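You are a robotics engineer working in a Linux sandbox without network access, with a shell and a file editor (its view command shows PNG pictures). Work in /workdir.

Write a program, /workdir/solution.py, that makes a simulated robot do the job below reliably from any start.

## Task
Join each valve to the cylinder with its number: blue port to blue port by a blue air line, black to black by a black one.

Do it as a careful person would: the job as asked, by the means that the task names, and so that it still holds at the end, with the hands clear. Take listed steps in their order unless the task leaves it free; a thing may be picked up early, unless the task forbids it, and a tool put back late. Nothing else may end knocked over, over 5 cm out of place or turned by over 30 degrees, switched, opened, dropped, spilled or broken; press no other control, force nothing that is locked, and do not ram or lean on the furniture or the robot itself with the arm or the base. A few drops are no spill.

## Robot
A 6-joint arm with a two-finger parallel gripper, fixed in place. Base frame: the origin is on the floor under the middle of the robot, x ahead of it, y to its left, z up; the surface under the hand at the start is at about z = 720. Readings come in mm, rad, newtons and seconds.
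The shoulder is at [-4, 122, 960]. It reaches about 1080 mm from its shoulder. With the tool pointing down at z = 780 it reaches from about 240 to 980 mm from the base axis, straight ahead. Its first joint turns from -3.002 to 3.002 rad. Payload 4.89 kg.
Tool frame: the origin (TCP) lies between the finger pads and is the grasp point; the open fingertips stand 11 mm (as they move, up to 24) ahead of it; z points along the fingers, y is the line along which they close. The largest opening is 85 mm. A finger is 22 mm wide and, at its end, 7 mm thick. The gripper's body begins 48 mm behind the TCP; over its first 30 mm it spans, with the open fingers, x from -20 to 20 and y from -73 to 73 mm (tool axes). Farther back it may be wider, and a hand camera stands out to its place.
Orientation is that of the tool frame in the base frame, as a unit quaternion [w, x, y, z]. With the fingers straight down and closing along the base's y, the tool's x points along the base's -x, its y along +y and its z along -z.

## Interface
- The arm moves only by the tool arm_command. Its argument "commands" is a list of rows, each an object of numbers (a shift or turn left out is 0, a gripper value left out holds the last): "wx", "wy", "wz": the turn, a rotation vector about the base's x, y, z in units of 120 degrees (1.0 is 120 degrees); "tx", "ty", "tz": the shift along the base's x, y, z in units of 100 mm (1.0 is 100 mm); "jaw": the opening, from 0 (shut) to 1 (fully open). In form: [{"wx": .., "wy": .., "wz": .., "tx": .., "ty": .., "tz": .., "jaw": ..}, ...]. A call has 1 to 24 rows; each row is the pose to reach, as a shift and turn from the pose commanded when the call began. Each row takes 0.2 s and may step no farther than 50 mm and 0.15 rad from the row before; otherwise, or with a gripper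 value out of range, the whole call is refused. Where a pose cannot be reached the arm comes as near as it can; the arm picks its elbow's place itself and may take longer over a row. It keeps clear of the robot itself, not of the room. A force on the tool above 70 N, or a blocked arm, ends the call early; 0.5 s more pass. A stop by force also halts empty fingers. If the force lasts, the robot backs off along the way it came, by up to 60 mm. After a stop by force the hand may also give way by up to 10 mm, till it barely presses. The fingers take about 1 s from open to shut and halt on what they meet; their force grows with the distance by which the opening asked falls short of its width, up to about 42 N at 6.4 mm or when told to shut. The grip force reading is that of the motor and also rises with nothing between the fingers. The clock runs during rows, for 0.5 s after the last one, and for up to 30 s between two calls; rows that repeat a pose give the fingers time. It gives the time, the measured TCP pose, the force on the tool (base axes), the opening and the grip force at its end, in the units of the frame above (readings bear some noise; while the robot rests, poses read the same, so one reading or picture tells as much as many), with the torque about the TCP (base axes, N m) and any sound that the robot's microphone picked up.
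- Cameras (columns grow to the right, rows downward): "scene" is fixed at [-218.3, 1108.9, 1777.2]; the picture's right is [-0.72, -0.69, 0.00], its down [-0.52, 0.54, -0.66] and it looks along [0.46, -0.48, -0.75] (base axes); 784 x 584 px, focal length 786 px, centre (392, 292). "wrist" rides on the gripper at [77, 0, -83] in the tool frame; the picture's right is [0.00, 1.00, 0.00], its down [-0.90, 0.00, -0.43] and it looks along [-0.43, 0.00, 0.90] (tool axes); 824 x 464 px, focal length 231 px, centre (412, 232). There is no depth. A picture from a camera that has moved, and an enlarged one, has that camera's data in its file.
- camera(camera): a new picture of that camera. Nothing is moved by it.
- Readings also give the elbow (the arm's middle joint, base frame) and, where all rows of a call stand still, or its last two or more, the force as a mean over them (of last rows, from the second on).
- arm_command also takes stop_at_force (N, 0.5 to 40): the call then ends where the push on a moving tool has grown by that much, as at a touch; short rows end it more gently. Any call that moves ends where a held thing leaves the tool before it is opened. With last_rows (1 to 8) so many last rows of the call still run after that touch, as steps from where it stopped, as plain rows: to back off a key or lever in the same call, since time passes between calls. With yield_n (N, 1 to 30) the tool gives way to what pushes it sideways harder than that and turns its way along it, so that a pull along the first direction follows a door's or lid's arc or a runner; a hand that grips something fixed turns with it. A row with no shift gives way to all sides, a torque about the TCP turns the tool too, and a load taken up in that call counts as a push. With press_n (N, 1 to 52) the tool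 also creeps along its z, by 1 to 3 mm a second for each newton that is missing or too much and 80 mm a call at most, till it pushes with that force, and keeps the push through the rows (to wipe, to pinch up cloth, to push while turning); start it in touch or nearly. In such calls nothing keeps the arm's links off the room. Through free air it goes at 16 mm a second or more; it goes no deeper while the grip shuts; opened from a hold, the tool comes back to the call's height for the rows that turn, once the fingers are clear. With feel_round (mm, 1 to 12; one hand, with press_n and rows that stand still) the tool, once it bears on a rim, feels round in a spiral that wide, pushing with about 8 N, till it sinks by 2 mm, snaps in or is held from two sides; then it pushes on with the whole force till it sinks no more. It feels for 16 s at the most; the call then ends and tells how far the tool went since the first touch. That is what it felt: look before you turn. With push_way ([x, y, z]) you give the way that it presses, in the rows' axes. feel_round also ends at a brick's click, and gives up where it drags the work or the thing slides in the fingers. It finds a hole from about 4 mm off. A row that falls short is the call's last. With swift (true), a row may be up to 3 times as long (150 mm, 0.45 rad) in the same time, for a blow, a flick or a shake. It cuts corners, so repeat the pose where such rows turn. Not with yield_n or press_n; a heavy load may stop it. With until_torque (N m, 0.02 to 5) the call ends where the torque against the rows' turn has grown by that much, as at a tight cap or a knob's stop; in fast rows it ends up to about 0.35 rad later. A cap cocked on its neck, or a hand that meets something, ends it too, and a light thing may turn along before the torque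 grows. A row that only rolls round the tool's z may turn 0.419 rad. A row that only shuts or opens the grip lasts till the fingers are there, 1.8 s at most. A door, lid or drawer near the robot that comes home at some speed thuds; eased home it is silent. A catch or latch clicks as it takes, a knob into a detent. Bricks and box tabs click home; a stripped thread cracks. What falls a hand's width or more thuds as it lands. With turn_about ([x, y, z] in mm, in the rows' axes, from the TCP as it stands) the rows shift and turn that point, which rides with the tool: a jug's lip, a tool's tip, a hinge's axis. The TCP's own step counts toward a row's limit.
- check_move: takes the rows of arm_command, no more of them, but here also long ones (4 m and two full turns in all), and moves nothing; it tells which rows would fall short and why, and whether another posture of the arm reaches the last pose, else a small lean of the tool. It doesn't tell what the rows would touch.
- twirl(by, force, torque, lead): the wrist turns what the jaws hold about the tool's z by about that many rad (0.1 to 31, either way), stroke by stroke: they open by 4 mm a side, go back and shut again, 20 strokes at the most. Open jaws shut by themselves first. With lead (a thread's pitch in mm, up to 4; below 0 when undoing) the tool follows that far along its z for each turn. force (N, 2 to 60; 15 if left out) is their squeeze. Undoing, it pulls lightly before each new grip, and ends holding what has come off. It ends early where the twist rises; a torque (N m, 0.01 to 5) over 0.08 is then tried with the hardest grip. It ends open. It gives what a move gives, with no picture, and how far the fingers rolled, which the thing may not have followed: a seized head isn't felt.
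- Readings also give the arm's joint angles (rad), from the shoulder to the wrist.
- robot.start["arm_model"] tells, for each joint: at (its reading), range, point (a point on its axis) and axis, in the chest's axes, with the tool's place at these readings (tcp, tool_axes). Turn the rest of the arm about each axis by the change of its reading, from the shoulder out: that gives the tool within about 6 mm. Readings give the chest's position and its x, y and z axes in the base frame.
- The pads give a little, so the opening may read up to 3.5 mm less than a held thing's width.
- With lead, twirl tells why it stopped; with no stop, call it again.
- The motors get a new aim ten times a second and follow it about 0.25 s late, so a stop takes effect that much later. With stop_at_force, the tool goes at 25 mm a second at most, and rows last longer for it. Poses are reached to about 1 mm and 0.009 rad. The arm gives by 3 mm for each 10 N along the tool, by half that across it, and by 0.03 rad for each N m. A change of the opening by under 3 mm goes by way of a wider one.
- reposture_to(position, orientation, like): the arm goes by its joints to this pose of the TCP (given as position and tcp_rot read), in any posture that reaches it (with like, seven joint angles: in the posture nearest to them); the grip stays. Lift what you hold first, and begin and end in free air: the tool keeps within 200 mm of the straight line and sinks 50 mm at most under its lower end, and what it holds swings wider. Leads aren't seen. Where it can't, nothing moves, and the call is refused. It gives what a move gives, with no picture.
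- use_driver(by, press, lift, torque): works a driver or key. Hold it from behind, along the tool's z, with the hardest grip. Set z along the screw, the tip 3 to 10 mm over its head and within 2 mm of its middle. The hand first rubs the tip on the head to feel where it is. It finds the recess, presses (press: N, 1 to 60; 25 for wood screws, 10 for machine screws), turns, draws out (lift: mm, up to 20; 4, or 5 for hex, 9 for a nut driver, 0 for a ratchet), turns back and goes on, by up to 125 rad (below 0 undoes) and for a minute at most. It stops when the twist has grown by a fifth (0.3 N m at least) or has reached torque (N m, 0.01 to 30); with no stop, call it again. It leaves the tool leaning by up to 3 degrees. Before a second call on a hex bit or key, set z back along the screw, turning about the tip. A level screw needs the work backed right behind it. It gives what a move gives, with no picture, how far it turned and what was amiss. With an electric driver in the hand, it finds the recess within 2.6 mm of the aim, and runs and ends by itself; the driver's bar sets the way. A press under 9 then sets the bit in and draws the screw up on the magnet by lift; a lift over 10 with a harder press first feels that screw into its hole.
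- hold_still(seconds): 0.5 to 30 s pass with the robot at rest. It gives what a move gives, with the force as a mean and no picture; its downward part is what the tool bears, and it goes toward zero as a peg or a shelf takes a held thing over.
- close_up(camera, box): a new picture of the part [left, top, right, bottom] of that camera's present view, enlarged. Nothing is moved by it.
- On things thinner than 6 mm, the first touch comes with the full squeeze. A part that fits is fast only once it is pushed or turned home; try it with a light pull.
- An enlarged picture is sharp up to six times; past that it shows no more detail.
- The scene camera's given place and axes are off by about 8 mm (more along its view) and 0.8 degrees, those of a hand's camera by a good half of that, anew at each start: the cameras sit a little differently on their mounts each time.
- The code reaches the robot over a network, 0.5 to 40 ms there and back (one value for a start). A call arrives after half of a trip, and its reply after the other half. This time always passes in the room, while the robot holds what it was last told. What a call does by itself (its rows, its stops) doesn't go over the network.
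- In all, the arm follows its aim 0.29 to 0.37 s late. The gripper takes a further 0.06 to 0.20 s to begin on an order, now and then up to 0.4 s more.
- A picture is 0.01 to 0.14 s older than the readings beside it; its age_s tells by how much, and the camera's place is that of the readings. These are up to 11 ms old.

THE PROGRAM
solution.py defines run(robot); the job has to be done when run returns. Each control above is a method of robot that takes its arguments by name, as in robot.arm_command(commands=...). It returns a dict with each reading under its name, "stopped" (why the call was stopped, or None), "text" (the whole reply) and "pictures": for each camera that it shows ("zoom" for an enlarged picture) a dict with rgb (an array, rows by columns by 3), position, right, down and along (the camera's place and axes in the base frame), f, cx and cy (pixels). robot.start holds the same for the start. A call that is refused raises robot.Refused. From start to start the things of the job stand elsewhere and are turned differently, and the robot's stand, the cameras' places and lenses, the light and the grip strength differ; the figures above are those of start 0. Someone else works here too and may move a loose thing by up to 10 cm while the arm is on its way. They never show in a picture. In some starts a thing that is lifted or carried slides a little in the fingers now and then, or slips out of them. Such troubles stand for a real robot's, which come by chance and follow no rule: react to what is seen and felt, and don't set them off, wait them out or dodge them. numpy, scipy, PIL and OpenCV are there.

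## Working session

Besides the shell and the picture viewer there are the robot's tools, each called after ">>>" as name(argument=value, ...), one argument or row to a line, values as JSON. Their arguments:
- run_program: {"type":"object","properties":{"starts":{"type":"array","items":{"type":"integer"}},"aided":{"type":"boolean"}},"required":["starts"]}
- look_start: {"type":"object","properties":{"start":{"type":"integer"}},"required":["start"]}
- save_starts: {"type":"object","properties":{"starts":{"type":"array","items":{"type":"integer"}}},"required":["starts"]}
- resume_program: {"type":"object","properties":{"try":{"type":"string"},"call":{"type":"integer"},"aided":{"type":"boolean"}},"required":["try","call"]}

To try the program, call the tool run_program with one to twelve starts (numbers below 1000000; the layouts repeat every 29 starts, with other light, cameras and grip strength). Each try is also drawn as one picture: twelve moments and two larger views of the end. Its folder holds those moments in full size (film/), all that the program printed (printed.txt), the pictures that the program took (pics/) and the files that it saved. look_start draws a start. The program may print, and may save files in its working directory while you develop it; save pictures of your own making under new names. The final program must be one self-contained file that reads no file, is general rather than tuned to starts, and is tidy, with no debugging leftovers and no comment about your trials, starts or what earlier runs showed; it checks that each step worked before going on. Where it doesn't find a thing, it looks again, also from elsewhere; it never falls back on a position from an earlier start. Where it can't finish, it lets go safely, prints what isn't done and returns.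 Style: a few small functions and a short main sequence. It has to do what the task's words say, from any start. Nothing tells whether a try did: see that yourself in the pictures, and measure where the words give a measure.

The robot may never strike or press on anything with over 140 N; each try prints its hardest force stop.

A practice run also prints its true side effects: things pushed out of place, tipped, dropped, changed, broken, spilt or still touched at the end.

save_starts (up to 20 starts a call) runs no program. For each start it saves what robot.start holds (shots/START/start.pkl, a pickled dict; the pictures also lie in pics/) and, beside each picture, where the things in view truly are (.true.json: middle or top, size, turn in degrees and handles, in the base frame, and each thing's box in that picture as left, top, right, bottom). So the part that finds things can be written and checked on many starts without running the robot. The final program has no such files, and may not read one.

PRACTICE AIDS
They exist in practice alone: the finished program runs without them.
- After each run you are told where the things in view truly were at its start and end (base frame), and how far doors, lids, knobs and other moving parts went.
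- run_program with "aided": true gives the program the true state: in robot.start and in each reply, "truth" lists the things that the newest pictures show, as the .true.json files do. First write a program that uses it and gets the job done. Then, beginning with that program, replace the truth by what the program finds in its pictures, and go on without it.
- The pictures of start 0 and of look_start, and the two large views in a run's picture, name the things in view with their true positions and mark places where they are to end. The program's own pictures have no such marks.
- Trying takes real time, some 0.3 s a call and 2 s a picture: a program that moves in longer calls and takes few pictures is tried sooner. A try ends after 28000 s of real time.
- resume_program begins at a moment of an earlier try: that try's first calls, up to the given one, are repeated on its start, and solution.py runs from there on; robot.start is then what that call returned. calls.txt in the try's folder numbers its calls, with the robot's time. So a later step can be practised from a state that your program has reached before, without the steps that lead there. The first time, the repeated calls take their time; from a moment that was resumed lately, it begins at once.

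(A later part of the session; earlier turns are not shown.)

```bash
    at = lambda height: holding(held, replace(over, centre=at_height(over.centre, height)), start.angles()[0])
    carry(arm, Pose(at_height(start.position, CARRY + 60), start.axes), at(DANGLE), step=10, settle=5, stop_at_force=7.0)
    carry(arm, at(CARRY), step=15, settle=0)


def push_home(arm, held, port):
    """Feel the coupling into the port below it; whether it snapped in at its full depth."""
    arm.command([{}] * 4, press_n=20, feel_round=3, push_way=[0, 0, -1])
    gap = arm.pose.world(held.centre) - seated(port).centre
    log('pressed', gap, arm.reading.get('heard'), arm.reading['stopped'][17:50], arm.force)
    return "snap" in arm.reading["text"] and gap[2] < 2.5


def plug(arm, bench, held, key, trailing):
    """Carry the held coupling to its port, push it home and let go."""
    port = bench.ports[key]
    pose = plug_pose(arm, bench, held, key, arm.kinematics.angles(arm.pose)[0], trailing)
    if pose is None:
        raise Trouble("the hand does not fit at the port")
    lean, here = pose.angles()[0], arm.pose.world(held.centre)
    log('plug', key, round(wrap(lean - bearing(bench.across)) / DEG))
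    turning = at_height(here + unit((port - here) * [1, 1, 0]) * 30, max(here[2], CARRY - 30))
    carry(arm, arm.pose.shifted(UP * 40), Pose.placing(held.centre, turning, pose.axes), step=25, settle=0)
    ok = carry(arm, Pose.placing(held.centre, at_height(port, CARRY), pose.axes), pose.shifted(UP * 32), step=10, stop_at_force=5.0)
    log('carried', ok, arm.force)
    for _ in range(3):
        held = check_hold(arm, held, key[1])
        pose = holding(held, seated(port), lean)
        carry(arm, pose.shifted(UP * 17), step=8)
        if push_home(arm, held, port):
            bench.plugged.add(key)
            return withdraw(arm)
        carry(arm, pose.shifted(UP * 32), step=8)
    raise Trouble("the coupling does not go into its port")


def grip_plugged(arm, bench, key, coupling, trailing):
    """Grip a coupling that stands in its port."""
    pose = plug_pose(arm, bench, in_fingers(FLAT), key, bearing(bench.across), trailing)
    if pose is None:
        raise Trouble("the hand does not fit at the port")
    pose = pose.shifted(coupling.centre - seated(bench.ports[key]).centre)
    back = pose.shifted(-60 * pose.axes[:, 2])
    above = Pose(at_height(back.position, OVER_ALL), back.axes)
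    arm.move(above, jaw=OPENING + 4, settle=0)
    if not arm.move(back, pose, step=10, stop_at_force=8.0):
        raise Trouble("the hand does not get to the plugged coupling")
    return shut_on(arm, coupling)


def unplug(arm, bench, key, trailing):
    held = grip_plugged(arm, bench, key, seated(bench.ports[key]), trailing)
    bench.plugged.discard(key)
    carry(arm, arm.pose.shifted(UP * 30), step=4, stop_at_force=25.0)
    return held
E
cat > src/h_main.py <<'E'
# ---------------------------------------------------------------- the job

class Job:
    """Plugs the lines in, one end after the other."""

    def __init__(self, arm, bench):
        self.arm, self.bench = arm, bench
        self.pile = None        # the last survey, for as long as it should hold
        scene = Picture.of(arm.robot.start["pictures"]["scene"])
        areas = [Grid.around(at_height(bench.centre + side * 330 * bench.along, TABLE), bench.along, bench.across,
                             (340, 440), 1.0).points() for side in (1, -1)]
        blue = [np.mean((scene.sample(area, blueness(scene.rgb)) > 0.5) & scene.sees(area)) for area in areas]
        self.outward = np.outer([1, -1] if blue[0] > blue[1] else [-1, 1], bench.along)

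    def order(self):
        """The valves' ports: the inner colour first, and first the lines whose cylinders are far from their pile."""
        keys = [(0, colour, place) for colour in (1, 0) for place in range(4)]
        return sorted(keys, key=lambda key: (-key[1], self.bench.ports[self.bench.mate(key)] @ self.outward[key[1]]))

    def survey(self, colour):
        views = prepared(photograph_pile(self.arm, self.bench, self.outward[colour]), COLOURS[colour], self.arm.table)
        return views, read_pile(views, self.bench, self.outward[colour])

    def pick(self, pile, grip, colour, tether=None):
        held = take(self.arm, grip, colour)
        if grip.direct and holds_coupling(self.arm):
            return held
        return take_anew(self.arm, held, staging_place(self.arm, pile, grip.coupling, held, tether), colour)

    def first_end(self, key):
        """Plug any line of the port's colour into this port."""
        arm, bench, colour, port = self.arm, self.bench, key[1], self.bench.ports[key]
        pile, self.pile = self.pile or self.survey(colour)[1], None
        options = []
        for line in pile.lines:
            for end, other in (line.ends, line.ends[::-1]):
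                grip = end and best_grip(arm, bench, pile, end, key, (other or end).centre)
                if grip:
                    drag = 4 if other is None else np.linalg.norm(other.centre - port) / 100 + (other.centre - end.centre) @ bench.across / 40
                    options.append((grip.cost + 8 * min(pile.burden(line), 2) + drag, grip, line))
        log('first', [round(float(o[0]), 1) for o in options])
        if not options:
            raise Trouble(f"no {COLOURS[colour]} line can be taken")
        _, grip, line = min(options, key=lambda option: option[0])
        log('take', round(grip.slant / DEG), round(grip.skew / DEG), grip.direct, grip.cost, pile.burden(line))
        held = self.pick(pile, grip, colour)
        if pile.burden(line) or line.ends[1] is None:
            pull_free(arm, held, landing_place(pile, port))
        plug(arm, bench, held, key, port + 200 * self.outward[colour])

    def loose_end(self, key):
        """The pile, and in it the line that is plugged into this port, or None."""
        arm, bench, colour = self.arm, self.bench, key[1]
        views, pile = self.survey(colour)
        untouched = sum(not {(0, colour, place), bench.mate((0, colour, place))} & bench.plugged for place in range(4))
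        single = [line for line in pile.lines if line.ends[1] is None]
        if len(single) == 1 and sum(line.lead > 0.06 for line in pile.lines) == untouched == len(pile.lines) - 1:
            return pile, single[0]
        anchor = seated(bench.ports[key])
        target = anchor.centre + 70 * self.outward[colour] + 30 * UP
        pictures = photograph_around(arm, target, bearing(bench.across) + np.array([-90, -30, 30, 90]) * DEG, 12 * DEG)
        pile = read_pile(views + prepared(pictures, COLOURS[colour], arm.table), bench, self.outward[colour], [anchor])
        return pile, next((line for line in pile.lines if line.ends[1] is anchor and line.lead > 0.04), None)

    def second_end(self, key):
        """Plug in the line that comes from this port's mate. If its end can't be had, lay the line out anew."""
        arm, bench, colour, mate = self.arm, self.bench, key[1], self.bench.mate(key)
        self.pile = None
        pile, line = self.loose_end(mate)
        buried = line and any(height < -1.5 for other in pile.lines if other is not line for height in crossings(line, other))
        grip = line and not buried and best_grip(arm, bench, pile, line.ends[0], key, bench.ports[mate])
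        log('second', bool(line), buried, grip and (round(grip.slant / DEG), round(grip.skew / DEG), grip.direct, round(float(grip.cost), 1)))
        if grip:
            plug(arm, bench, self.pick(pile, grip, colour, bench.ports[mate]), key, bench.ports[mate])
            rest = [other for other in pile.lines if other is not line]
            self.pile = replace(pile, lines=rest) if rest else None
        else:
            trailing = bench.ports[mate] + 200 * self.outward[colour]
            held = unplug(arm, bench, mate, trailing)
            pull_free(arm, held, landing_place(pile, bench.ports[mate]))
            plug(arm, bench, held, mate, trailing)

    def join(self, valve):
        """Join a valve's port to its cylinder's."""
        keys = [valve, self.bench.mate(valve)]
        for _ in range(7):
            free = [key for key in keys if key not in self.bench.plugged]
            if not free:
                return
            try:
                (self.first_end if len(free) == 2 else self.second_end)(free[0])
            except Trouble as trouble:
                log('TROUBLE', trouble)
                withdraw(self.arm)
        if not set(keys) <= self.bench.plugged:
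            raise Trouble("a line could not be plugged in")


def run(robot):
    arm = Arm(robot)
    job = Job(arm, measure_bench(arm))
    try:
        for valve in job.order():
            job.join(valve)
    except Trouble as trouble:
        print(trouble)
    final_pictures(arm, job.bench)
E
python3 - <<'E'
s=open('/workdir/src/a_base.py').read()
s=s.replace("BODY_RADIUS, STEM_RADIUS, HOSE_RADIUS = 7.0, 3.0, 2.0\n","BODY_RADIUS, STEM_RADIUS, HOSE_RADIUS = 7.0, 3.0, 2.0\nSEAT = 11.0                     # a seated coupling's middle over its port\n")
open('/workdir/src/a_base.py','w').write(s)
s=open('/workdir/dev/hooks.py').read()
old=s[s.index("_prep=prepared"):s.index("_cmd=Arm.command")]
new='''def _dump(pics): return [(cv2.imencode('.png',q.rgb.astype(np.uint8))[1],q.camera.position,q.camera.axes,q.focal,q.centre) for q in pics]
_prep=prepared
def prepared(pictures,colour,*a):
    _S['colour']=colour; return _prep(pictures,colour,*a)
_rp=read_pile
def read_pile(pics,bench,outward,anchors=()):
    t=time.process_time(); p=_rp(pics,bench,outward,anchors); n=_S['n']; _S['n']+=1
    pickle.dump((_dump(pics),_S['colour'],outward,[a.centre for a in anchors],set(bench.plugged)),open(f'sv{n:02d}.pkl','wb'))
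    log(f'survey {n} {time.process_time()-t:.0f}s',_S['colour'],' '.join('('+','.join(f'{c.clarity:.2f}' if c else '-' for c in l.ends)+f' {l.score:.2f}/{l.lead:.2f} b{p.burden(l)})' for l in p.lines))
    g=p.grid; P=g.points()+UP*3
    im=mean_seen(np.array([np.where(q.sees(P)[...,None],q.sample(P),np.nan) for q in pics[:6]]))
    im=np.ascontiguousarray(np.clip(im*1.2,0,255).astype(np.uint8)[...,::-1]); im[p.fixed>0]=im[p.fixed>0]*[.8,.8,1]
    for k,l in enumerate(p.lines): cv2.polylines(im,[np.round(g.cell(l.hose)[::-1].T*16).astype(np.int32)],False,[(0,0,255),(0,200,0),(255,0,255),(0,255,255),(255,255,255)][k%5],1,cv2.LINE_AA,4)
    for c in p.couplings: cv2.circle(im,tuple(int(x) for x in g.cell(c.at(24.))[::-1]),3,(0,0,255),1)
    cv2.imwrite(f'sv{n:02d}.jpg',im); return p
def final_pictures(arm,bench):
    pics=photograph_around(arm,bench.centre+UP*30,bearing(bench.across)+np.array([-120,-70,-25,25,70,120])*DEG,25*DEG)
    pickle.dump((_dump(pics),set(bench.plugged)),open('final.pkl','wb'))
'''
s=s.replace(old,new).replace("""cv2.imwrite(f'sc{_S["n"]:02d}.jpg'""","""_S['k']=_S.get('k',0)+1; log('scene',_S['k']); cv2.imwrite(f'sc{_S["k"]:02d}.jpg'""")
open('/workdir/dev/hooks.py','w').write(s)
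E
./build.sh dev/hooks.py
cat > dev/off.py <<'E'
import sys,pickle,json,time,glob; sys.path.insert(0,'/workdir/dev')
exec('\n'.join(open(f).read() for f in sorted(glob.glob('/workdir/src/*.py'))))
from mont import mont
np.set_printoptions(precision=2,suppress=True,linewidth=200)
def log(*a): print(*a)
def undump(L): return [Picture(cv2.imdecode(r,1).astype(np.float32),Pose(p,a),f,c) for r,p,a,f,c in L]
def setup(run):
    s=int(run.rstrip('/').split('start')[-1])%29
    class R: start=pickle.load(open(f'/workdir/shots/{s}/start.pkl','rb'))
    arm=Arm(R); ports,partner,arm.camera_error,arm.table=pickle.load(open(f'{run}/bench.pkl','rb'))
    return arm,Bench(ports,partner)
def load_survey(run,n):
    arm,bench=setup(run); L,colour,outward,anchors,bench.plugged=pickle.load(open(f'{run}/sv{n:02d}.pkl','rb'))
    return arm,bench,prepared(undump(L),colour,arm.table),outward,[Coupling(a,-UP) for a in anchors]
def zoompic(run,n,arm):
    f=f'{run}/pics/{n:03d}_zoom.json'; d=json.load(open(f)); d['rgb']=cv2.imread(f[:-4]+'png')[...,::-1]; return Picture.of(d).corrected(arm.camera_error)
E
cat > dev/t1.py <<'E'
exec(open('/workdir/dev/off.py').read())
run='/workdir/runs/012_start0'; arm,bench=setup(run); job=Job(arm,bench); print(job.outward,job.order())
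for n in (0,1,3):
    L,colour,anchor,bench.plugged=pickle.load(open(f'{run}/sv{n:02d}.pkl','rb'))
    views=prepared(undump(L)[:6],'black',arm.table); t=time.time()
    pile=read_pile(views,bench,job.outward[1]); print(n,time.time()-t,[(l.ends[0].clarity,l.ends[1] and l.ends[1].clarity,round(l.score,2),round(l.lead,2),len(l.hose),pile.burden(l)) for l in pile.lines])
    for c in pile.couplings:
        t=time.time(); g=best_grip(arm,bench,pile,c,(0,1,1),c.centre); print('  ',c.centre,g and (g.slant/DEG,g.skew/DEG,g.direct,g.cost),time.time()-t)
        if g and not g.direct: t=time.time(); print('     stage',staging_place(arm,pile,c,in_fingers(g.slant),anchor),c.axis,time.time()-t)
    print(landing_place(pile,bench.ports[0,1,1]))
print([in_fingers(s*DEG) for s in (32,48,90,120)])
E
python3 dev/t1.py
```

```text
1353 solution.py
[[-0.71  0.71 -0.  ]
 [ 0.71 -0.71  0.  ]] [(0, 1, 1), (0, 1, 3), (0, 1, 0), (0, 1, 2), (0, 0, 2), (0, 0, 0), (0, 0, 3), (0, 0, 1)]
0 5.914924144744873 [(np.float32(0.44480526), np.float32(0.39927197), np.float64(0.7), np.float64(0.5), 81, 0), (np.float32(0.46233475), np.float32(0.4753516), np.float64(0.72), np.float64(0.48), 81, np.int64(1)), (np.float32(0.46269822), np.float32(0.45470938), np.float64(0.74), np.float64(0.54), 81, 0), (np.float32(0.47417864), np.float32(0.46104717), np.float64(0.71), np.float64(0.47), 81, np.int64(1))]
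   [523.93 320.98 727.  ] (32.0, 0.0, True, np.float64(0.17647058823529413)) 0.12732839584350586
   [484.26 301.3  727.  ] (32.0, 0.0, True, np.float64(0.0)) 0.12366080284118652
   [597.95 440.83 727.  ] (32.0, 0.0, True, np.float64(0.0)) 0.12732696533203125
   [643.48 455.53 727.  ] (32.0, 0.0, True, np.float64(0.5294117647058824)) 0.12106895446777344
   [631.51 338.83 727.  ] (32.0, 0.0, True, np.float64(0.0)) 0.1354048252105713
   [597.3  309.66 727.  ] (32.0, 0.0, True, np.float64(0.0)) 0.13598275184631348
   [754.49 470.81 727.  ] (32.0, 0.0, True, np.float64(0.5294117647058824)) 0.11043334007263184
   [724.36 430.78 727.  ] (32.0, 0.0, True, np.float64(0.5294117647058824)) 0.12484931945800781
[581.64 377.68 720.  ]
1 5.716010093688965 [(np.float32(0.45563897), np.float32(0.44947731), np.float64(0.7), np.float64(0.5), 81, np.int64(3)), (np.float32(0.4307715), np.float32(0.46257517), np.float64(0.7), np.float64(0.5), 81, 0), (np.float32(0.46202922), np.float32(0.46812114), np.float64(0.7), np.float64(0.49), 81, np.int64(1)), (np.float32(0.46253318), None, np.float64(0.71), 0.0, 56, np.int64(0))]
   [598.93 440.84 727.  ] (32.0, 0.0, True, np.float64(0.0)) 0.12551021575927734
   [643.69 456.19 727.  ] (32.0, 0.0, True, np.float64(0.0)) 0.1239919662475586
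   [483.71 301.85 727.  ] (32.0, 0.0, True, np.float64(0.0)) 0.13682842254638672
   [524.01 320.94 727.  ] (32.0, 0.0, True, np.float64(0.0)) 0.13326478004455566
   [754.29 470.91 727.  ] (32.0, 0.0, True, np.float64(0.5294117647058824)) 0.11472320556640625
   [724.24 430.83 727.  ] (32.0, 0.0, True, np.float64(0.5294117647058824)) 0.11095929145812988
   [578.87 338.92 727.  ] (32.0, 0.0, True, np.float64(0.0)) 0.13354039192199707
[635.4  299.91 720.  ]
3 4.300323486328125 [(np.float32(0.47398067), np.float32(0.47084808), np.float64(0.71), np.float64(0.46), 81, np.int64(1)), (np.float32(0.43544322), np.float32(0.42541763), np.float64(0.7), np.float64(0.46), 82, np.int64(2)), (np.float32(0.5187033), None, np.float64(0.57), 0.0, 55, 0), (np.float32(0.27339193), None, np.float64(0.5), 0.0, 56, 0)]
   [754.64 471.13 727.  ] (32.0, 0.0, True, np.float64(0.5294117647058824)) 0.11396527290344238
   [724.42 430.92 727.  ] (32.0, 0.0, True, np.float64(0.5294117647058824)) 0.1216588020324707
   [643.75 455.74 727.  ] (32.0, 0.0, True, np.float64(0.0)) 0.1249854564666748
   [598.75 440.44 727.  ] (32.0, 0.0, True, np.float64(0.5294117647058824)) 0.12515044212341309
   [480.43 358.29 727.  ] (48.0, -14.999999999999998, True, np.float64(2.25)) 0.09404349327087402
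   [493.31 477.95 729.44] None 0.01963949203491211
[576.69 367.07 720.  ]
[Coupling(centre=array([-6.88,  0.  , 20.18]), axis=array([0.53, 0.  , 0.85]), clarity=0.0), Coupling(centre=array([-5.54,  0.  , 21.31]), axis=array([0.74, 0.  , 0.67]), clarity=0.0), Coupling(centre=array([ 2.  ,  0.  , 18.17]), axis=array([1., 0., 0.]), clarity=0.0), Coupling(centre=array([ 7.47,  0.  , 19.43]), axis=array([ 0.87,  0.  , -0.5 ]), clarity=0.0)]
```

```bash
cd /workdir && ls && ls src dev runs && wc -l src/*.py && cat build.sh && cat src/a_base.py
```

```text
__pycache__
build.sh
dev
pics
runs
shots
solution.py
src
start0
dev:
ba0.py
collect.py
exp1.py
exp2.py
hooks.py
lib0.py
m0.png
m12.png
m18.png
m24.png
m6.png
meas.py
mont.py
o_0_black.png
o_0_blue.png
o_10_black.png
o_10_blue.png
o_14_black.png
o_14_blue.png
o_17_black.png
o_17_blue.png
o_21_black.png
o_21_blue.png
o_25_black.png
o_25_blue.png
o_7_black.png
o_7_blue.png
o_9_black.png
o_9_blue.png
off.py
rough.py
t1.py
t_ba.py
t_beam.py
t_cal.py
t_cov.py
t_h.py
t_hose.py
t_see.py
t_v.py
v.png

runs:
003_start0
004_start0
005_start0
006_start0
007_start10
007_start13
007_start17
007_start22
007_start25
007_start5
008_start0
008_start10
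008_start15
008_start17
008_start21
008_start22
008_start25
008_start3
008_start9
009_start0
010_start0
010_start10
010_start14
010_start17
010_start21
010_start25
010_start7
010_start9
011_start21
012_start0

src:
a_base.py
b_ports.py
c_see.py
d_hose.py
e_pile.py
f_plan.py
g_act.py
h_main.py
  317 src/a_base.py
  198 src/b_ports.py
  155 src/c_see.py
  134 src/d_hose.py
   72 src/e_pile.py
  160 src/f_plan.py
  153 src/g_act.py
  107 src/h_main.py
 1296 total
#!/bin/sh
cd /workdir; python3 - "$@" <<'P'
import glob,sys
parts=[open(f).read().strip('\n') for f in sorted(glob.glob('src/*.py'))]
open('solution.py','w').write('\n\n\n'.join(parts)+'\n'+''.join(open(f).read() for f in sys.argv[1:]))
P
python3 -m py_compile solution.py && wc -l solution.py
"""Join each valve to the cylinder with its number, with one blue and one black air line.

The couplings lie flat and the ports face up. So a coupling is taken with the hand leaning over
its hose, swung upright and felt into its port. Lengths are in mm, angles in rad, forces in N.
"""
import functools
import itertools
from dataclasses import dataclass, field, replace

import cv2
import numpy as np
from scipy import ndimage, optimize
from scipy.spatial import cKDTree
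from scipy.spatial.transform import Rotation

X, Y, UP = np.eye(3)
DEG = np.pi / 180
COLOURS = ("blue", "black")

TABLE = 720.0
PORT_HEIGHT = 46.0              # over the table, roughly; each port is measured
PORT_GAP = 40.0                 # from a blue port to the black one beside it
LABEL_GAP, LABEL_DROP = 29.0, 9.0   # from a blue port to its number, sideways and down

# A coupling along its axis, from the middle of its body towards the stem.
CONE_END, BODY_REAR, BAND_REAR, BAND_FRONT, BODY_FRONT, STEM_END = -22.0, -12.0, 7.0, 10.0, 12.0, 24.0
BODY_RADIUS, STEM_RADIUS, HOSE_RADIUS = 7.0, 3.0, 2.0
SEAT = 11.0                     # a seated coupling's middle over its port

CAMERA_IN_TOOL = np.array([77.0, 0.0, -83.0])
JAW_SPAN = 85.0


class Trouble(Exception):
    """A step did not work out."""


# ---------------------------------------------------------------- geometry

def unit(v):
    return v / np.linalg.norm(v, axis=-1, keepdims=True)


def heading(angle):
    """The level unit vector at this angle from the base's x."""
    return np.stack([np.cos(angle), np.sin(angle), np.zeros_like(angle)], axis=-1)


def bearing(v):
    return np.arctan2(v[..., 1], v[..., 0])


def wrap(angle):
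    return (angle + np.pi) % (2 * np.pi) - np.pi


def at_height(point, z):
    return np.array([point[0], point[1], z])


def attitude(yaw, tilt, roll=0.0):
    """Tool axes with the camera on the side `yaw` and the fingers swung to that side by `tilt`."""
    return Rotation.from_euler("ZXY", [yaw, roll, -tilt]).as_matrix() * [1, -1, -1]


@dataclass
class Pose:
    position: np.ndarray
    axes: np.ndarray

    @classmethod
    def placing(cls, local, point, axes):
        """The pose with these axes that has the tool's point `local` at `point`."""
        return cls(point - axes @ local, axes)

    def world(self, local):
        return self.position + local @ self.axes.T

    def local(self, point):
        return (point - self.position) @ self.axes

    def shifted(self, by):
        return Pose(self.position + by, self.axes)

    def angles(self):
        """Yaw, tilt and roll, as `attitude` takes them."""
        yaw, roll, tilt = Rotation.from_matrix(self.axes * [1, -1, -1]).as_euler("ZXY")
        return np.array([yaw, -tilt, roll])


@dataclass
class Grid:
    """A rectangle of points in space, used to redraw pictures at true scale."""
    origin: np.ndarray
    across: np.ndarray
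    down: np.ndarray
    size: tuple
    scale: float

    @classmethod
    def around(cls, centre, across, down, size, scale):
        return cls(centre - (across * size[0] + down * size[1]) / 2, across, down, size, scale)

    @property
    def shape(self):
        return int(self.size[1] * self.scale) + 1, int(self.size[0] * self.scale) + 1

    def point(self, row, column):
        return self.origin + (np.multiply.outer(column, self.across) + np.multiply.outer(row, self.down)) / self.scale

    def points(self):
        return self.point(*np.indices(self.shape))

    def cell(self, points):
        """Rows and columns of these points."""
        offset = (points - self.origin) * self.scale
        return np.array([offset @ self.down, offset @ self.across])

    def read(self, image, points, order=1):
        return ndimage.map_coordinates(image, self.cell(points), order=order, mode="nearest")


# ---------------------------------------------------------------- pictures

@dataclass
class Picture:
    rgb: np.ndarray
    camera: Pose
    focal: float
    centre: np.ndarray

    @classmethod
    def of(cls, data):
        axes = np.column_stack([data["right"], data["down"], data["along"]])
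        camera = Pose(np.array(data["position"], float), Rotation.from_matrix(axes).as_matrix())
        return cls(np.asarray(data["rgb"], np.float32), camera, data["f"], np.array([data["cx"], data["cy"]]))

    def corrected(self, error):
        """This picture with its camera shifted and turned by `error`, in the camera's axes."""
        turn = Rotation.from_rotvec(error[3:]).as_matrix()
        return replace(self, camera=Pose(self.camera.world(error[:3]), self.camera.axes @ turn))

    def project(self, points):
        local = self.camera.local(points)
        return self.centre + self.focal * local[..., :2] / np.maximum(local[..., 2:], 1e-3)

    def sees(self, points):
        pixels = self.project(points)
        return ((pixels > 1) & (pixels < np.array(self.rgb.shape[1::-1]) - 1)).all(axis=-1)

    def sample(self, points, image=None):
        """The picture, or an image derived from it, where it shows these points."""
        image = self.rgb if image is None else image
        pixels = np.clip(self.project(points) - 0.5, -1e4, 1e4).astype(np.float32)
        sheet = pixels.reshape(-1, pixels.shape[-2], 2)
        values = cv2.remap(image, sheet, None, cv2.INTER_LINEAR, borderMode=cv2.BORDER_REPLICATE)
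        return values.reshape(pixels.shape[:-1] + image.shape[2:])


def blueness(rgb):
    return np.clip((rgb[..., 2] - rgb[..., 0]) / (rgb[..., 2] + 30), 0, 0.5) * 2


def annulus(inner, outer, reach, scale):
    """A filter that averages over a ring."""
    steps = int(reach * scale)
    radius = np.hypot(*np.mgrid[-steps:steps + 1, -steps:steps + 1]) / scale
    ring = ((radius >= inner) & (radius <= outer)).astype(np.float32)
    return ring / ring.sum()


def peaks(score, spacing, least, most):
    """Rows and columns of the highest local maxima, best first."""
    found = np.argwhere((score == ndimage.maximum_filter(score, spacing)) & (score > least))
    return found[np.argsort(-score[tuple(found.T)])[:most]]


# ---------------------------------------------------------------- the arm

class Kinematics:
    """Which poses the arm reaches in its present posture."""

    def __init__(self, start):
        model = start["arm_model"]
        points, axes = np.array(model["point"]), np.array(model["axis"])
        span = lambda a, b, axis: np.linalg.norm(np.cross(b - a, axis))
        self.foot = points[0] + start["chest position"]
        self.stretch = span(points[1], points[3], axes[1]) + span(points[3], points[4], axes[1])
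        self.offset = (points[5] - points[0]) @ axes[1]
        self.wrist_link = (points[6] - points[5]) @ -axes[5]
        self.hand_length = (np.array(model["tcp"]) - points[5]) @ axes[6]

    def solve(self, pose):
        """The first joint's angle, the last one's, and the two ends of the link between the wrist's bends."""
        wrist = pose.position - self.hand_length * pose.axes[:, 2]
        out = wrist - self.foot
        swing = bearing(out) - np.arcsin(min(1.0, self.offset / np.hypot(out[0], out[1])))
        link = unit(np.cross(pose.axes[:, 2], heading(swing + np.pi / 2)))
        spin = np.arctan2(-link @ pose.axes[:, 1], -link @ pose.axes[:, 0])
        return swing, spin, wrist, wrist - self.wrist_link * link

    def overreach(self, pose):
        swing, _, _, bend = self.solve(pose)
        return np.hypot((bend - self.foot) @ heading(swing), bend[2] - self.foot[2]) - (self.stretch - 14)

    def reaches(self, pose):
        swing, spin, _, bend = self.solve(pose)
        sideways = abs(pose.axes[:, 2] @ heading(swing + np.pi / 2))
        return -560 < self.overreach(pose) < 0 and abs(spin) < 2.93 and sideways < 0.92 and bend[2] > TABLE + 130

    def drawn_in(self, pose):
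        """The pose, brought towards the robot if it is too far out."""
        for _ in range(3):
            pose = pose.shifted(-max(0.0, self.overreach(pose) - 6) * heading(bearing(pose.position)))
        return pose

    def angles(self, pose):
        """The pose's angles, with the yaw counted so that no turn passes the last joint's stop."""
        swing = self.solve(pose)[0]
        yaw, tilt, roll = pose.angles()
        return np.array([swing + (yaw - swing) % (2 * np.pi), tilt, roll])

    def path(self, start, goal, step):
        """Poses from start to goal, `step` apart at most."""
        first, last = self.angles(start), self.angles(goal)
        turn = np.abs(last - first).sum()
        count = int(max(np.linalg.norm(goal.position - start.position) / step, turn / min(0.14, step / 60))) + 1
        while True:
            shares = np.arange(1, count + 1)[:, None] / count
            places = zip(start.position + shares * (goal.position - start.position), first + shares * (last - first))
            poses = [self.drawn_in(Pose(position, attitude(*angles))) for position, angles in places]
            if np.linalg.norm(np.diff([pose.position for pose in [self.drawn_in(start), *poses]], axis=0), axis=1).max() < 47:
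                return poses
            count += 2


class Arm:
    """Moves the hand and takes the hand camera's pictures."""

    def __init__(self, robot):
        self.robot = robot
        self.reading = robot.start
        self.kinematics = Kinematics(robot.start)
        self.camera_error = np.zeros(6)
        self.full_view = Picture.of(robot.start["pictures"]["wrist"])
        self.mount = Pose(self.pose.local(self.full_view.camera.position), self.pose.axes.T @ self.full_view.camera.axes)

    @property
    def pose(self):
        w, x, y, z = self.reading["tcp_rot"]
        return Pose(np.array(self.reading["position"], float), Rotation.from_quat([x, y, z, w]).as_matrix())

    @property
    def force(self):
        return np.array(self.reading.get("mean force", self.reading["contact_force"]))

    @property
    def opening(self):
        return self.reading["gripper_width"]

    def command(self, rows, **options):
        self.reading = self.robot.arm_command(commands=rows, **options)
        return not self.reading["stopped"]

    def move(self, *goals, step=45.0, jaw=None, settle=1, **options):
        """Go through these poses; False if the move was stopped on its way."""
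        poses = []
        for goal in goals:
            poses += self.kinematics.path(poses[-1] if poses else self.pose, goal, step)
        poses += poses[-1:] * settle
        base = self.pose
        for first in range(0, len(poses), 24):
            part = poses[first:first + 24]
            if not self.command([self.row(base, pose, jaw) for pose in part], **options):
                return False
            base = part[-1]
        return True

    @staticmethod
    def row(base, pose, jaw):
        shift = (pose.position - base.position) / 100
        turn = Rotation.from_matrix(pose.axes @ base.axes.T).as_rotvec() / (120 * DEG)
        row = dict(zip(("tx", "ty", "tz", "wx", "wy", "wz"), map(float, [*shift, *turn])))
        return row if jaw is None else dict(row, jaw=jaw / JAW_SPAN)

    def set_jaw(self, opening):
        self.command([{"jaw": opening / JAW_SPAN}] * 2)

    def zoom(self, box):
        self.reading = dict(self.reading, **self.robot.close_up(camera="wrist", box=[int(edge) for edge in box]))
        return Picture.of(self.reading["pictures"]["zoom"]).corrected(self.camera_error)

    def look_at(self, points, margin):
        """An enlarged picture of these points and `margin` mm around them."""
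        pose = self.pose
        view = replace(self.full_view, camera=Pose(pose.world(self.mount.position), pose.axes @ self.mount.axes))
        view = view.corrected(self.camera_error)
        points = np.reshape(points, (-1, 3))
        pixels = view.project(points)
        border = margin * view.focal / view.camera.local(points)[:, 2:]
        low, high = (pixels - border).min(axis=0), (pixels + border).max(axis=0)
        frame = np.array(view.rgb.shape[1::-1])
        size = frame * np.clip(((high - low) / frame).max(), 1 / 6, 1)
        corner = np.clip((low + high - size) / 2, 0, frame - size)
        return self.zoom([*corner, *corner + size])

    def viewpoint(self, target, distance, yaw, tilt):
        """A pose in reach from which the camera sees the target, above the fingers."""
        sight = unit(np.array([-0.13, 0.0, 1.0]))
        for lean in np.arange(0, 50, 5) * DEG:
            inward = Rotation.from_rotvec(lean * heading(bearing(target) - np.pi / 2)).as_matrix()
            pose = Pose.placing(CAMERA_IN_TOOL + sight * distance, target, inward @ attitude(yaw, tilt))
            if self.kinematics.reaches(pose):
                return pose
        raise Trouble("no place to look from")
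```

```bash
cd /workdir && cat src/b_ports.py src/c_see.py
```

```text
# ---------------------------------------------------------------- ports and their numbers

# Yaw and tilt in degrees, distance, and how far to the side of the ports the camera aims.
CALIBRATION_VIEWS = [(0, -15, 400, 0), (0, 0, 300, 220), (90, 0, 300, 200), (90, 25, 260, -100),
                     (0, 18, 240, 0), (-90, 25, 260, 100), (-90, 0, 300, -200), (0, 0, 300, -220)]


@dataclass
class Bench:
    """The ports, by block (0 valves, 1 cylinders), colour and place in the row."""
    ports: np.ndarray
    partner: np.ndarray = None      # for each valve, the cylinder with its number
    plugged: set = field(default_factory=set)   # (block, colour, place) of the ports that have a coupling

    def mate(self, key):
        """The port that is to be joined to this one."""
        block, colour, place = key
        return 1 - block, colour, int(np.argsort(self.partner)[place] if block else self.partner[place])

    def roof(self, points):
        """The height up to which things may stand under these points."""
        beyond = (self.ports[0, 0].mean(axis=0) - points) @ self.across
        return np.select([beyond < -55, beyond < 90], [TABLE + 15, self.ports[0, ..., 2].max()], self.ports[..., 2].max())

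    def relief(self, points):
        """The height of the blocks over the table if they reach to these points, or else inf."""
        ports = self.ports.reshape(-1, 3)
        distance, nearest = cKDTree(ports[:, :2]).query(points[..., :2])
        in_line = np.abs((points - ports[nearest]) @ self.along) < 22
        return np.where(distance > 85, np.inf, np.where(in_line, ports[nearest, 2] - TABLE, 24.0))

    @property
    def centre(self):
        return self.ports.mean(axis=(0, 1, 2))

    @property
    def along(self):
        return unit((self.ports[:, :, -1] - self.ports[:, :, 0]).mean(axis=(0, 1)) * [1, 1, 0])

    @property
    def across(self):
        return np.cross(UP, self.along)


def find_rows(picture):
    """Two parallel rows of four blue rings, the closer-set one first, or None."""
    grid = Grid.around(UP * (TABLE + PORT_HEIGHT), X, Y, (2200, 2200), 1.0)
    points = grid.points()
    blue = picture.sample(points, blueness(picture.rgb)) * picture.sees(points)
    score = cv2.filter2D(blue, -1, annulus(4.5, 8, 20, 1) - annulus(0, 3, 20, 1) / 2 - annulus(13, 19, 20, 1))
    cells = peaks(score, 15, 0.12, 60)
    rings, strength = grid.point(*cells.T), score[tuple(cells.T)]
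    rows = []
    for first, last in itertools.combinations(rings, 2):
        misses = np.linalg.norm(np.linspace(first, last, 4)[:, None] - rings, axis=2)
        if 35 < np.linalg.norm(last - first) / 3 < 90 and misses.min(axis=1).max() < 4:
            members = misses.argmin(axis=1)
            rows.append((strength[members].sum(), rings[members]))
    rows.sort(key=lambda row: -row[0])
    for (_, one), (_, other) in itertools.combinations(rows, 2):
        way, gap = unit(one[3] - one[0]), other.mean(axis=0) - one.mean(axis=0)
        if abs(unit(other[3] - other[0]) @ way) > 0.97 and abs(gap @ way) < 80 and 100 < np.linalg.norm(gap) < 260:
            way = way * np.sign(np.cross(one.mean(axis=0), way)[2])
            pair = [row[np.argsort(row @ way)] for row in (one, other)]
            return np.array(sorted(pair, key=lambda row: np.linalg.norm(row[3] - row[0])))
    return None


def search_rows(arm):
    """The blue ports, roughly: from the first pictures, or else by looking around."""
    for data in arm.robot.start["pictures"].values():
        rows = find_rows(Picture.of(data))
        if rows is not None:
            return rows
    ahead = bearing(arm.pose.position)
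    for turn in np.array([0, 25, -25, 50, -50]) * DEG:
        arm.move(arm.viewpoint(650 * heading(ahead + turn) + UP * TABLE, 420, ahead + turn + np.pi, 0.0), jaw=JAW_SPAN)
        rows = find_rows(arm.zoom([130, 0, 694, 318]))
        if rows is not None:
            return rows
    raise Trouble("the valves and cylinders were not found")


def find_ring(picture, guess, colour, reach):
    """The middle of a port near the guess and level with it, or None."""
    grid = Grid.around(guess, X, Y, (2 * reach + 24, 2 * reach + 24), 3.0)
    rgb = picture.sample(grid.points())
    collar = blueness(rgb) if colour == "blue" else -np.log(rgb.mean(axis=2) + 20)
    pattern = annulus(4.6, 8.2, 12, 3) - (annulus(3.2, 4.2, 12, 3) + annulus(9.5, 12, 12, 3)) / 2
    match = cv2.matchTemplate(collar, pattern, cv2.TM_CCOEFF_NORMED)
    centre = grid.point(*np.array(np.unravel_index(match.argmax(), match.shape)) + pattern.shape[0] // 2)
    ways, radii = heading(np.arange(48) * np.pi / 24), np.arange(3.0, 6.0, 0.05)
    terms = np.column_stack([ways[:, :2], np.ones(len(ways))])
    red = np.ascontiguousarray(picture.rgb[..., 0])
    for _ in range(4):
        profile = picture.sample(centre + ways[:, None] * radii[:, None], red)
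        fall = np.clip(-ndimage.gaussian_filter1d(profile, 3, order=1), 1e-3, None) ** 3
        edge = fall @ radii / fall.sum(axis=1)
        fit = np.linalg.lstsq(terms, edge, rcond=None)[0]
        centre = centre + [fit[0], fit[1], 0]
    is_round = np.std(edge - terms @ fit) < 0.2 and 3.8 < fit[2] < 4.9
    return centre if is_round and picture.sees(centre + ways * 6).all() else None


def sightings(pictures, guesses, colour, reach):
    """(picture, port, pixel) for every port that a picture shows clearly."""
    found = []
    for (i, picture), (k, guess) in itertools.product(enumerate(pictures), enumerate(guesses)):
        centre = find_ring(picture, guess, colour, reach)
        if centre is not None:
            found.append((i, k, picture.project(centre)))
    return found


def adjust(pictures, seen, guesses):
    """The camera's mounting error and the ports' places that best explain the sightings."""
    def misses(unknown):
        ports = unknown[6:].reshape(-1, 3)
        pixels = [picture.corrected(unknown[:6]).project(ports) for picture in pictures]
        return np.concatenate([unknown[:3] / 40, unknown[3:6] * 15, (ports - guesses).ravel() / 200,
                               *[pixels[i][k] - pixel for i, k, pixel in seen]])

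    start = np.concatenate([np.zeros(6), guesses.ravel()])
    best = optimize.least_squares(misses, start, loss="soft_l1", f_scale=0.4, x_scale="jac").x
    return best[:6], best[6:].reshape(-1, 3)


def black_beside(pictures, row):
    """Where the black ports of a row of blue ones should be: on its darker side."""
    side = np.cross(UP, unit(row[3] - row[0])) * PORT_GAP
    collar = 6.3 * heading(np.arange(12) * np.pi / 6)
    shade = lambda ports: np.median([picture.sample(ports[:, None] + collar) for picture in pictures])
    return min(row + side, row - side, key=shade)


def digit(picture, blue, black):
    """The number beside a pair of ports, cut out and brought to a standard size, or None."""
    down = unit((blue - black) * [1, 1, 0])
    grid = Grid.around(blue + down * LABEL_GAP - UP * LABEL_DROP, np.cross(UP, down), down, (30, 30), 4.0)
    if not picture.sees(grid.points()).all():
        return None
    grey = picture.sample(grid.points()).mean(axis=2)
    middle = grey[24:-24, 24:-24]
    marks, count = ndimage.label(grey < (np.percentile(middle, 3) + np.percentile(middle, 85)) / 2)
    sizes = np.bincount(marks.ravel(), minlength=count + 1)
    sizes[np.unique([0, *marks[[0, -1]].ravel(), *marks[:, [0, -1]].ravel()])] = 0
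    rows, columns = np.nonzero(marks == sizes.argmax())
    if not sizes.any() or not 11 < np.ptp(rows) / grid.scale < 19:
        return None
    mark = (marks == sizes.argmax()).astype(np.float32)
    height = int(np.ptp(rows)) + 1
    mark = cv2.getRectSubPix(mark, (height, height), ((columns.min() + columns.max()) / 2, (rows.min() + rows.max()) / 2))
    mark = cv2.GaussianBlur(cv2.resize(mark, (24, 24), interpolation=cv2.INTER_AREA), (0, 0), 0.8)
    return unit((mark - mark.mean()).ravel())


def match_numbers(pictures, ports):
    """For each valve the cylinder whose number looks the same, or None if that isn't plain."""
    digits = np.zeros((2, 4, 24 * 24))
    for block, place in np.ndindex(2, 4):
        views = [digit(picture, *ports[block, :, place]) for picture in pictures]
        views = [view for view in views if view is not None]
        if not views:
            return None
        digits[block, place] = unit(np.median(views, axis=0))
    likeness = digits[0] @ digits[1].T
    partner = likeness.argmax(axis=1)
    return partner if len(set(partner)) == 4 and likeness.max(axis=1).min() > 0.8 else None


def measure_bench(arm):
    """Look at the blocks from several sides; this also calibrates the hand camera."""
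    guesses = search_rows(arm)
    centre = guesses.mean(axis=(0, 1))
    facing = bearing(guesses[0, 3] - guesses[0, 0]) + np.pi / 2
    arm.move(arm.viewpoint(centre, 330, facing, 10 * DEG), jaw=JAW_SPAN)
    closer = find_rows(arm.look_at(guesses, 60))
    blue = (guesses if closer is None else closer).reshape(-1, 3)
    pictures = []
    for extra in np.array([0, 20, -20]) * DEG:
        for yaw, tilt, distance, aside in CALIBRATION_VIEWS:
            yaw = facing + yaw * DEG + extra
            target = blue.mean(axis=0) + aside * heading(yaw + np.pi / 2)
            arm.move(arm.viewpoint(target, distance, yaw, tilt * DEG))
            pictures.append(arm.look_at(blue, 40))
        error, blue = adjust(pictures, sightings(pictures, blue, "blue", 16), blue)
        true = [picture.corrected(error) for picture in pictures]
        black = np.concatenate([black_beside(true, row) for row in blue.reshape(2, 4, 3)])
        seen = sightings(true, blue, "blue", 3) + [(i, k + 8, at) for i, k, at in sightings(true, black, "black", 3)]
        error, ports = adjust(pictures, seen, np.concatenate([blue, black]))
        ports = ports.reshape(2, 2, 4, 3).swapaxes(0, 1)
        partner = match_numbers(true, ports)
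        if partner is not None and np.bincount([k for _, k, _ in seen], minlength=16).min() >= 2:
            arm.camera_error, arm.table = error, table_colour(pictures)
            return Bench(ports, partner)
    raise Trouble("the ports or their numbers could not be made out")


# ---------------------------------------------------------------- couplings

@dataclass
class Coupling:
    centre: np.ndarray      # the middle of the body
    axis: np.ndarray        # towards the stem
    clarity: float = 0.0    # how well the pictures show its outline

    def at(self, along):
        return self.centre + np.multiply.outer(along, self.axis)

    def distance(self, points, rear, front):
        """How far these points are from a stretch of the axis."""
        along = np.clip((points - self.centre) @ self.axis, rear, front)
        return np.linalg.norm(points - self.at(along), axis=-1)

    def settled(self):
        """The coupling laid flat on the table, unless it is plainly raised."""
        if self.centre[2] > TABLE + BODY_RADIUS + 2 or abs(self.axis[2]) > 0.14:
            return self
        return replace(self, centre=at_height(self.centre, TABLE + BODY_RADIUS), axis=heading(bearing(self.axis)))


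def table_colour(pictures):
    pixels = np.concatenate([picture.rgb[::4, ::4].reshape(-1, 3) for picture in pictures])
    pixels = pixels[(pixels[:, 0] > 1.08 * pixels[:, 2]) & (pixels[:, 0] < 1.6 * pixels[:, 2])]
    return np.median(pixels[pixels[:, 1] >= np.percentile(pixels[:, 1], 30)], axis=0)


@dataclass
class View(Picture):
    """A picture prepared for one colour of line."""
    layers: np.ndarray      # red, green and blue as log shades of the table, and how much a pixel has the colour
    relief: np.ndarray      # stands out by about 1 on a hose of the colour


def prepared(pictures, colour, table):
    views = []
    for picture in pictures:
        shade = cv2.GaussianBlur(picture.rgb, (0, 0), 0.6) / table
        log = np.log(shade + 0.12)
        blue = np.clip(((shade[..., 2] - shade[..., 0]) / (shade[..., 2] + 0.15) - 0.2) / 0.3, 0, 1)
        black = np.clip((0.72 - shade.mean(axis=2)) / 0.3, 0, 1) * (1 - blue)
        share, relief = (blue, log[..., 2] - log[..., 0]) if colour == "blue" else (black, -log.max(axis=2))
        views.append(View(picture.rgb, picture.camera, picture.focal, picture.centre, np.dstack([log, share]), np.dstack([np.minimum(1.5 * share, 1), relief / 0.3])))
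    return views


def coupling_outline():
    """Points on a coupling's edges.

    Columns: along the axis, sideways, towards the camera if that is behind the point, the same if
    it is ahead, the step across the edge (along, sideways), and whether that step leaves the colour.
    """
    rows = []
    depth = lambda radius, side: np.sqrt(radius ** 2 - side ** 2)
    for side in np.linspace(-5.4, 5.4, 9):
        rows += [(BAND_REAR, side, depth(7.1, side), depth(7.1, side), 1, 0, 1),
                 (BAND_FRONT, side, depth(7.1, side), depth(7.1, side), -1, 0, 1)]
    for side in np.linspace(-3.2, 3.2, 6):
        rows.append((BODY_REAR, side, depth(4.5, side), depth(BODY_RADIUS, side), -1, 0, 1))
    for side in np.linspace(-1.8, 1.8, 3):
        rows += [(BODY_FRONT, side, depth(BODY_RADIUS, side), depth(STEM_RADIUS, side), 1, 0, 1),
                 (STEM_END, side, depth(2.8, side), -depth(2.8, side), 1, 0, 0),
                 (CONE_END, side / 2, depth(HOSE_RADIUS, side / 2), depth(3.2, side / 2), 1, 0, 1)]
    for sign in (-1, 1):
        rows += [(BODY_REAR, sign * 5.6, -4.2, 4.2, -1, 0, 1), (BODY_FRONT, sign * 5.0, 4.9, -4.9, 1, 0, 1)]
        rows += [(along, sign * BODY_RADIUS, 0, 0, 0, sign, 1) for along in np.linspace(-10, 5, 7)]
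        rows += [(along, sign * STEM_RADIUS, 0, 0, 0, sign, 0) for along in np.linspace(16, 22.5, 5)]
        rows += [(along, sign * (6.06 + 0.13 * along), 0, 0, 0, sign, 0) for along in np.linspace(-21, -15, 4)]
    return np.array(rows)


OUTLINE = coupling_outline()


def outline_match(view, centres, axes, width):
    """How well a view shows a coupling at each of these poses, from 0 to 1."""
    along, side, behind, ahead, step_along, step_side, coloured = OUTLINE.T
    sight = view.camera.position - centres
    sideways = unit(np.cross(axes, sight))
    towards = np.cross(sideways, axes)
    height = np.where((sight * axes).sum(axis=1)[:, None] > along, ahead, behind)
    axes, sideways, towards = axes[:, None], sideways[:, None], towards[:, None]
    points = centres[:, None] + along[:, None] * axes + side[:, None] * sideways + height[..., None] * towards
    step = width * (step_along[:, None] * axes + step_side[:, None] * sideways)
    change = view.sample(points - step, view.layers) - view.sample(points + step, view.layers)
    contrast = np.tanh(np.linalg.norm(change[..., :3], axis=2) / 0.6)
    return (np.where(coloured, (contrast + change[..., 3]) / 2, contrast) * view.sees(points)).mean(axis=1)


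def fit_coupling(views, guess, shifts, turns, widths):
    """The coupling near the guess that the views show best.

    `shifts` and `turns` list the vectors by which its middle and its axis may well be off,
    `widths` over how many mm the edges are judged, round by round.
    """
    freedom = np.array([[*shift, 0, 0, 0] for shift in shifts] + [[0, 0, 0, *turn] for turn in turns])
    random = np.random.default_rng(0)
    mean, spread = np.zeros(len(freedom)), np.eye(len(freedom))
    for step in widths:
        trials = np.vstack([mean, random.multivariate_normal(mean, spread, 60 * len(freedom))])
        change = trials @ freedom
        centres, axes = guess.centre + change[:, :3], unit(guess.axis + change[:, 3:])
        score = np.mean([outline_match(view, centres, axes, step) for view in views], axis=0)
        best = np.argsort(0.002 * (trials ** 2).sum(axis=1) - score)[:6 * len(freedom)]
        mean, spread = trials[best].mean(axis=0), 1.3 * np.cov(trials[best].T) + 0.08 * spread
    return Coupling(centres[best[0]], axes[best[0]], score[best[0]])


def fit_lying(views, guess, reach):
    """Fit a coupling that lies on the table; several views also tell its height and slope."""
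    sideways = unit(np.cross(UP, guess.axis))
    shifts, turns = [reach * guess.axis, reach * sideways], [0.06 * reach * sideways]
    if len(views) > 1:
        shifts, turns = shifts + [1.5 * UP], turns + [0.08 * UP]
    return fit_coupling(views, guess, shifts, turns, np.geomspace(1.2, 0.6, 6))


def fused(views, points):
    """The colour's layer at these points, in each view that sees them (else nan)."""
    return np.array([np.where(view.sees(points), view.sample(points, view.layers)[..., 3], np.nan) for view in views])


def mean_seen(layers):
    return np.nansum(layers, axis=0) / np.maximum(np.isfinite(layers).sum(axis=0), 1)


def resting_poses():
    """Offsets and axes of couplings that lie flat around a point, or stand on their stems."""
    poses = []
    for way, pitch in itertools.product(heading(np.arange(24) * np.pi / 12), np.array([0, 20, 45]) * DEG):
        lift = max(0.0, STEM_END * np.sin(pitch) + STEM_RADIUS - BODY_RADIUS)
        poses += [(along * way + lift * UP, way * np.cos(pitch) - UP * np.sin(pitch)) for along in (-1, 1, 3, 5)]
    return np.moveaxis(poses, 1, 0)


def find_couplings(views, grid, floor):
    """All couplings of the views' colour that rest on `floor`, a map of heights with nan where none may be."""
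    points = grid.points() + UP * (np.nan_to_num(floor)[..., None] + BODY_RADIUS)
    body = mean_seen(fused(views, points)).astype(np.float32)
    blob = cv2.filter2D(body, -1, annulus(0, 6, 18, grid.scale) - 0.7 * annulus(12, 18, 18, grid.scale))
    offsets, axes = resting_poses()
    couplings = []
    for row, column in peaks(blob * np.isfinite(floor), int(9 * grid.scale), 0.3, 20):
        point = points[row, column]
        seeing = [view for view in views if view.sees(point + 20 * axes).all()]
        if len(seeing) < 2 or any(other.distance(point, CONE_END, STEM_END) < 8 for other in couplings):
            continue
        score = np.mean([outline_match(view, point + offsets, axes, 1.4) for view in seeing], axis=0)
        if score.max() > 0.2:
            found = fit_lying(seeing, Coupling(point + offsets[score.argmax()], axes[score.argmax()]), 1.5)
            if found.clarity > 0.27 and all(np.linalg.norm(found.centre - other.centre) > 11 for other in couplings):
                couplings.append(found.settled())
    return couplings
```

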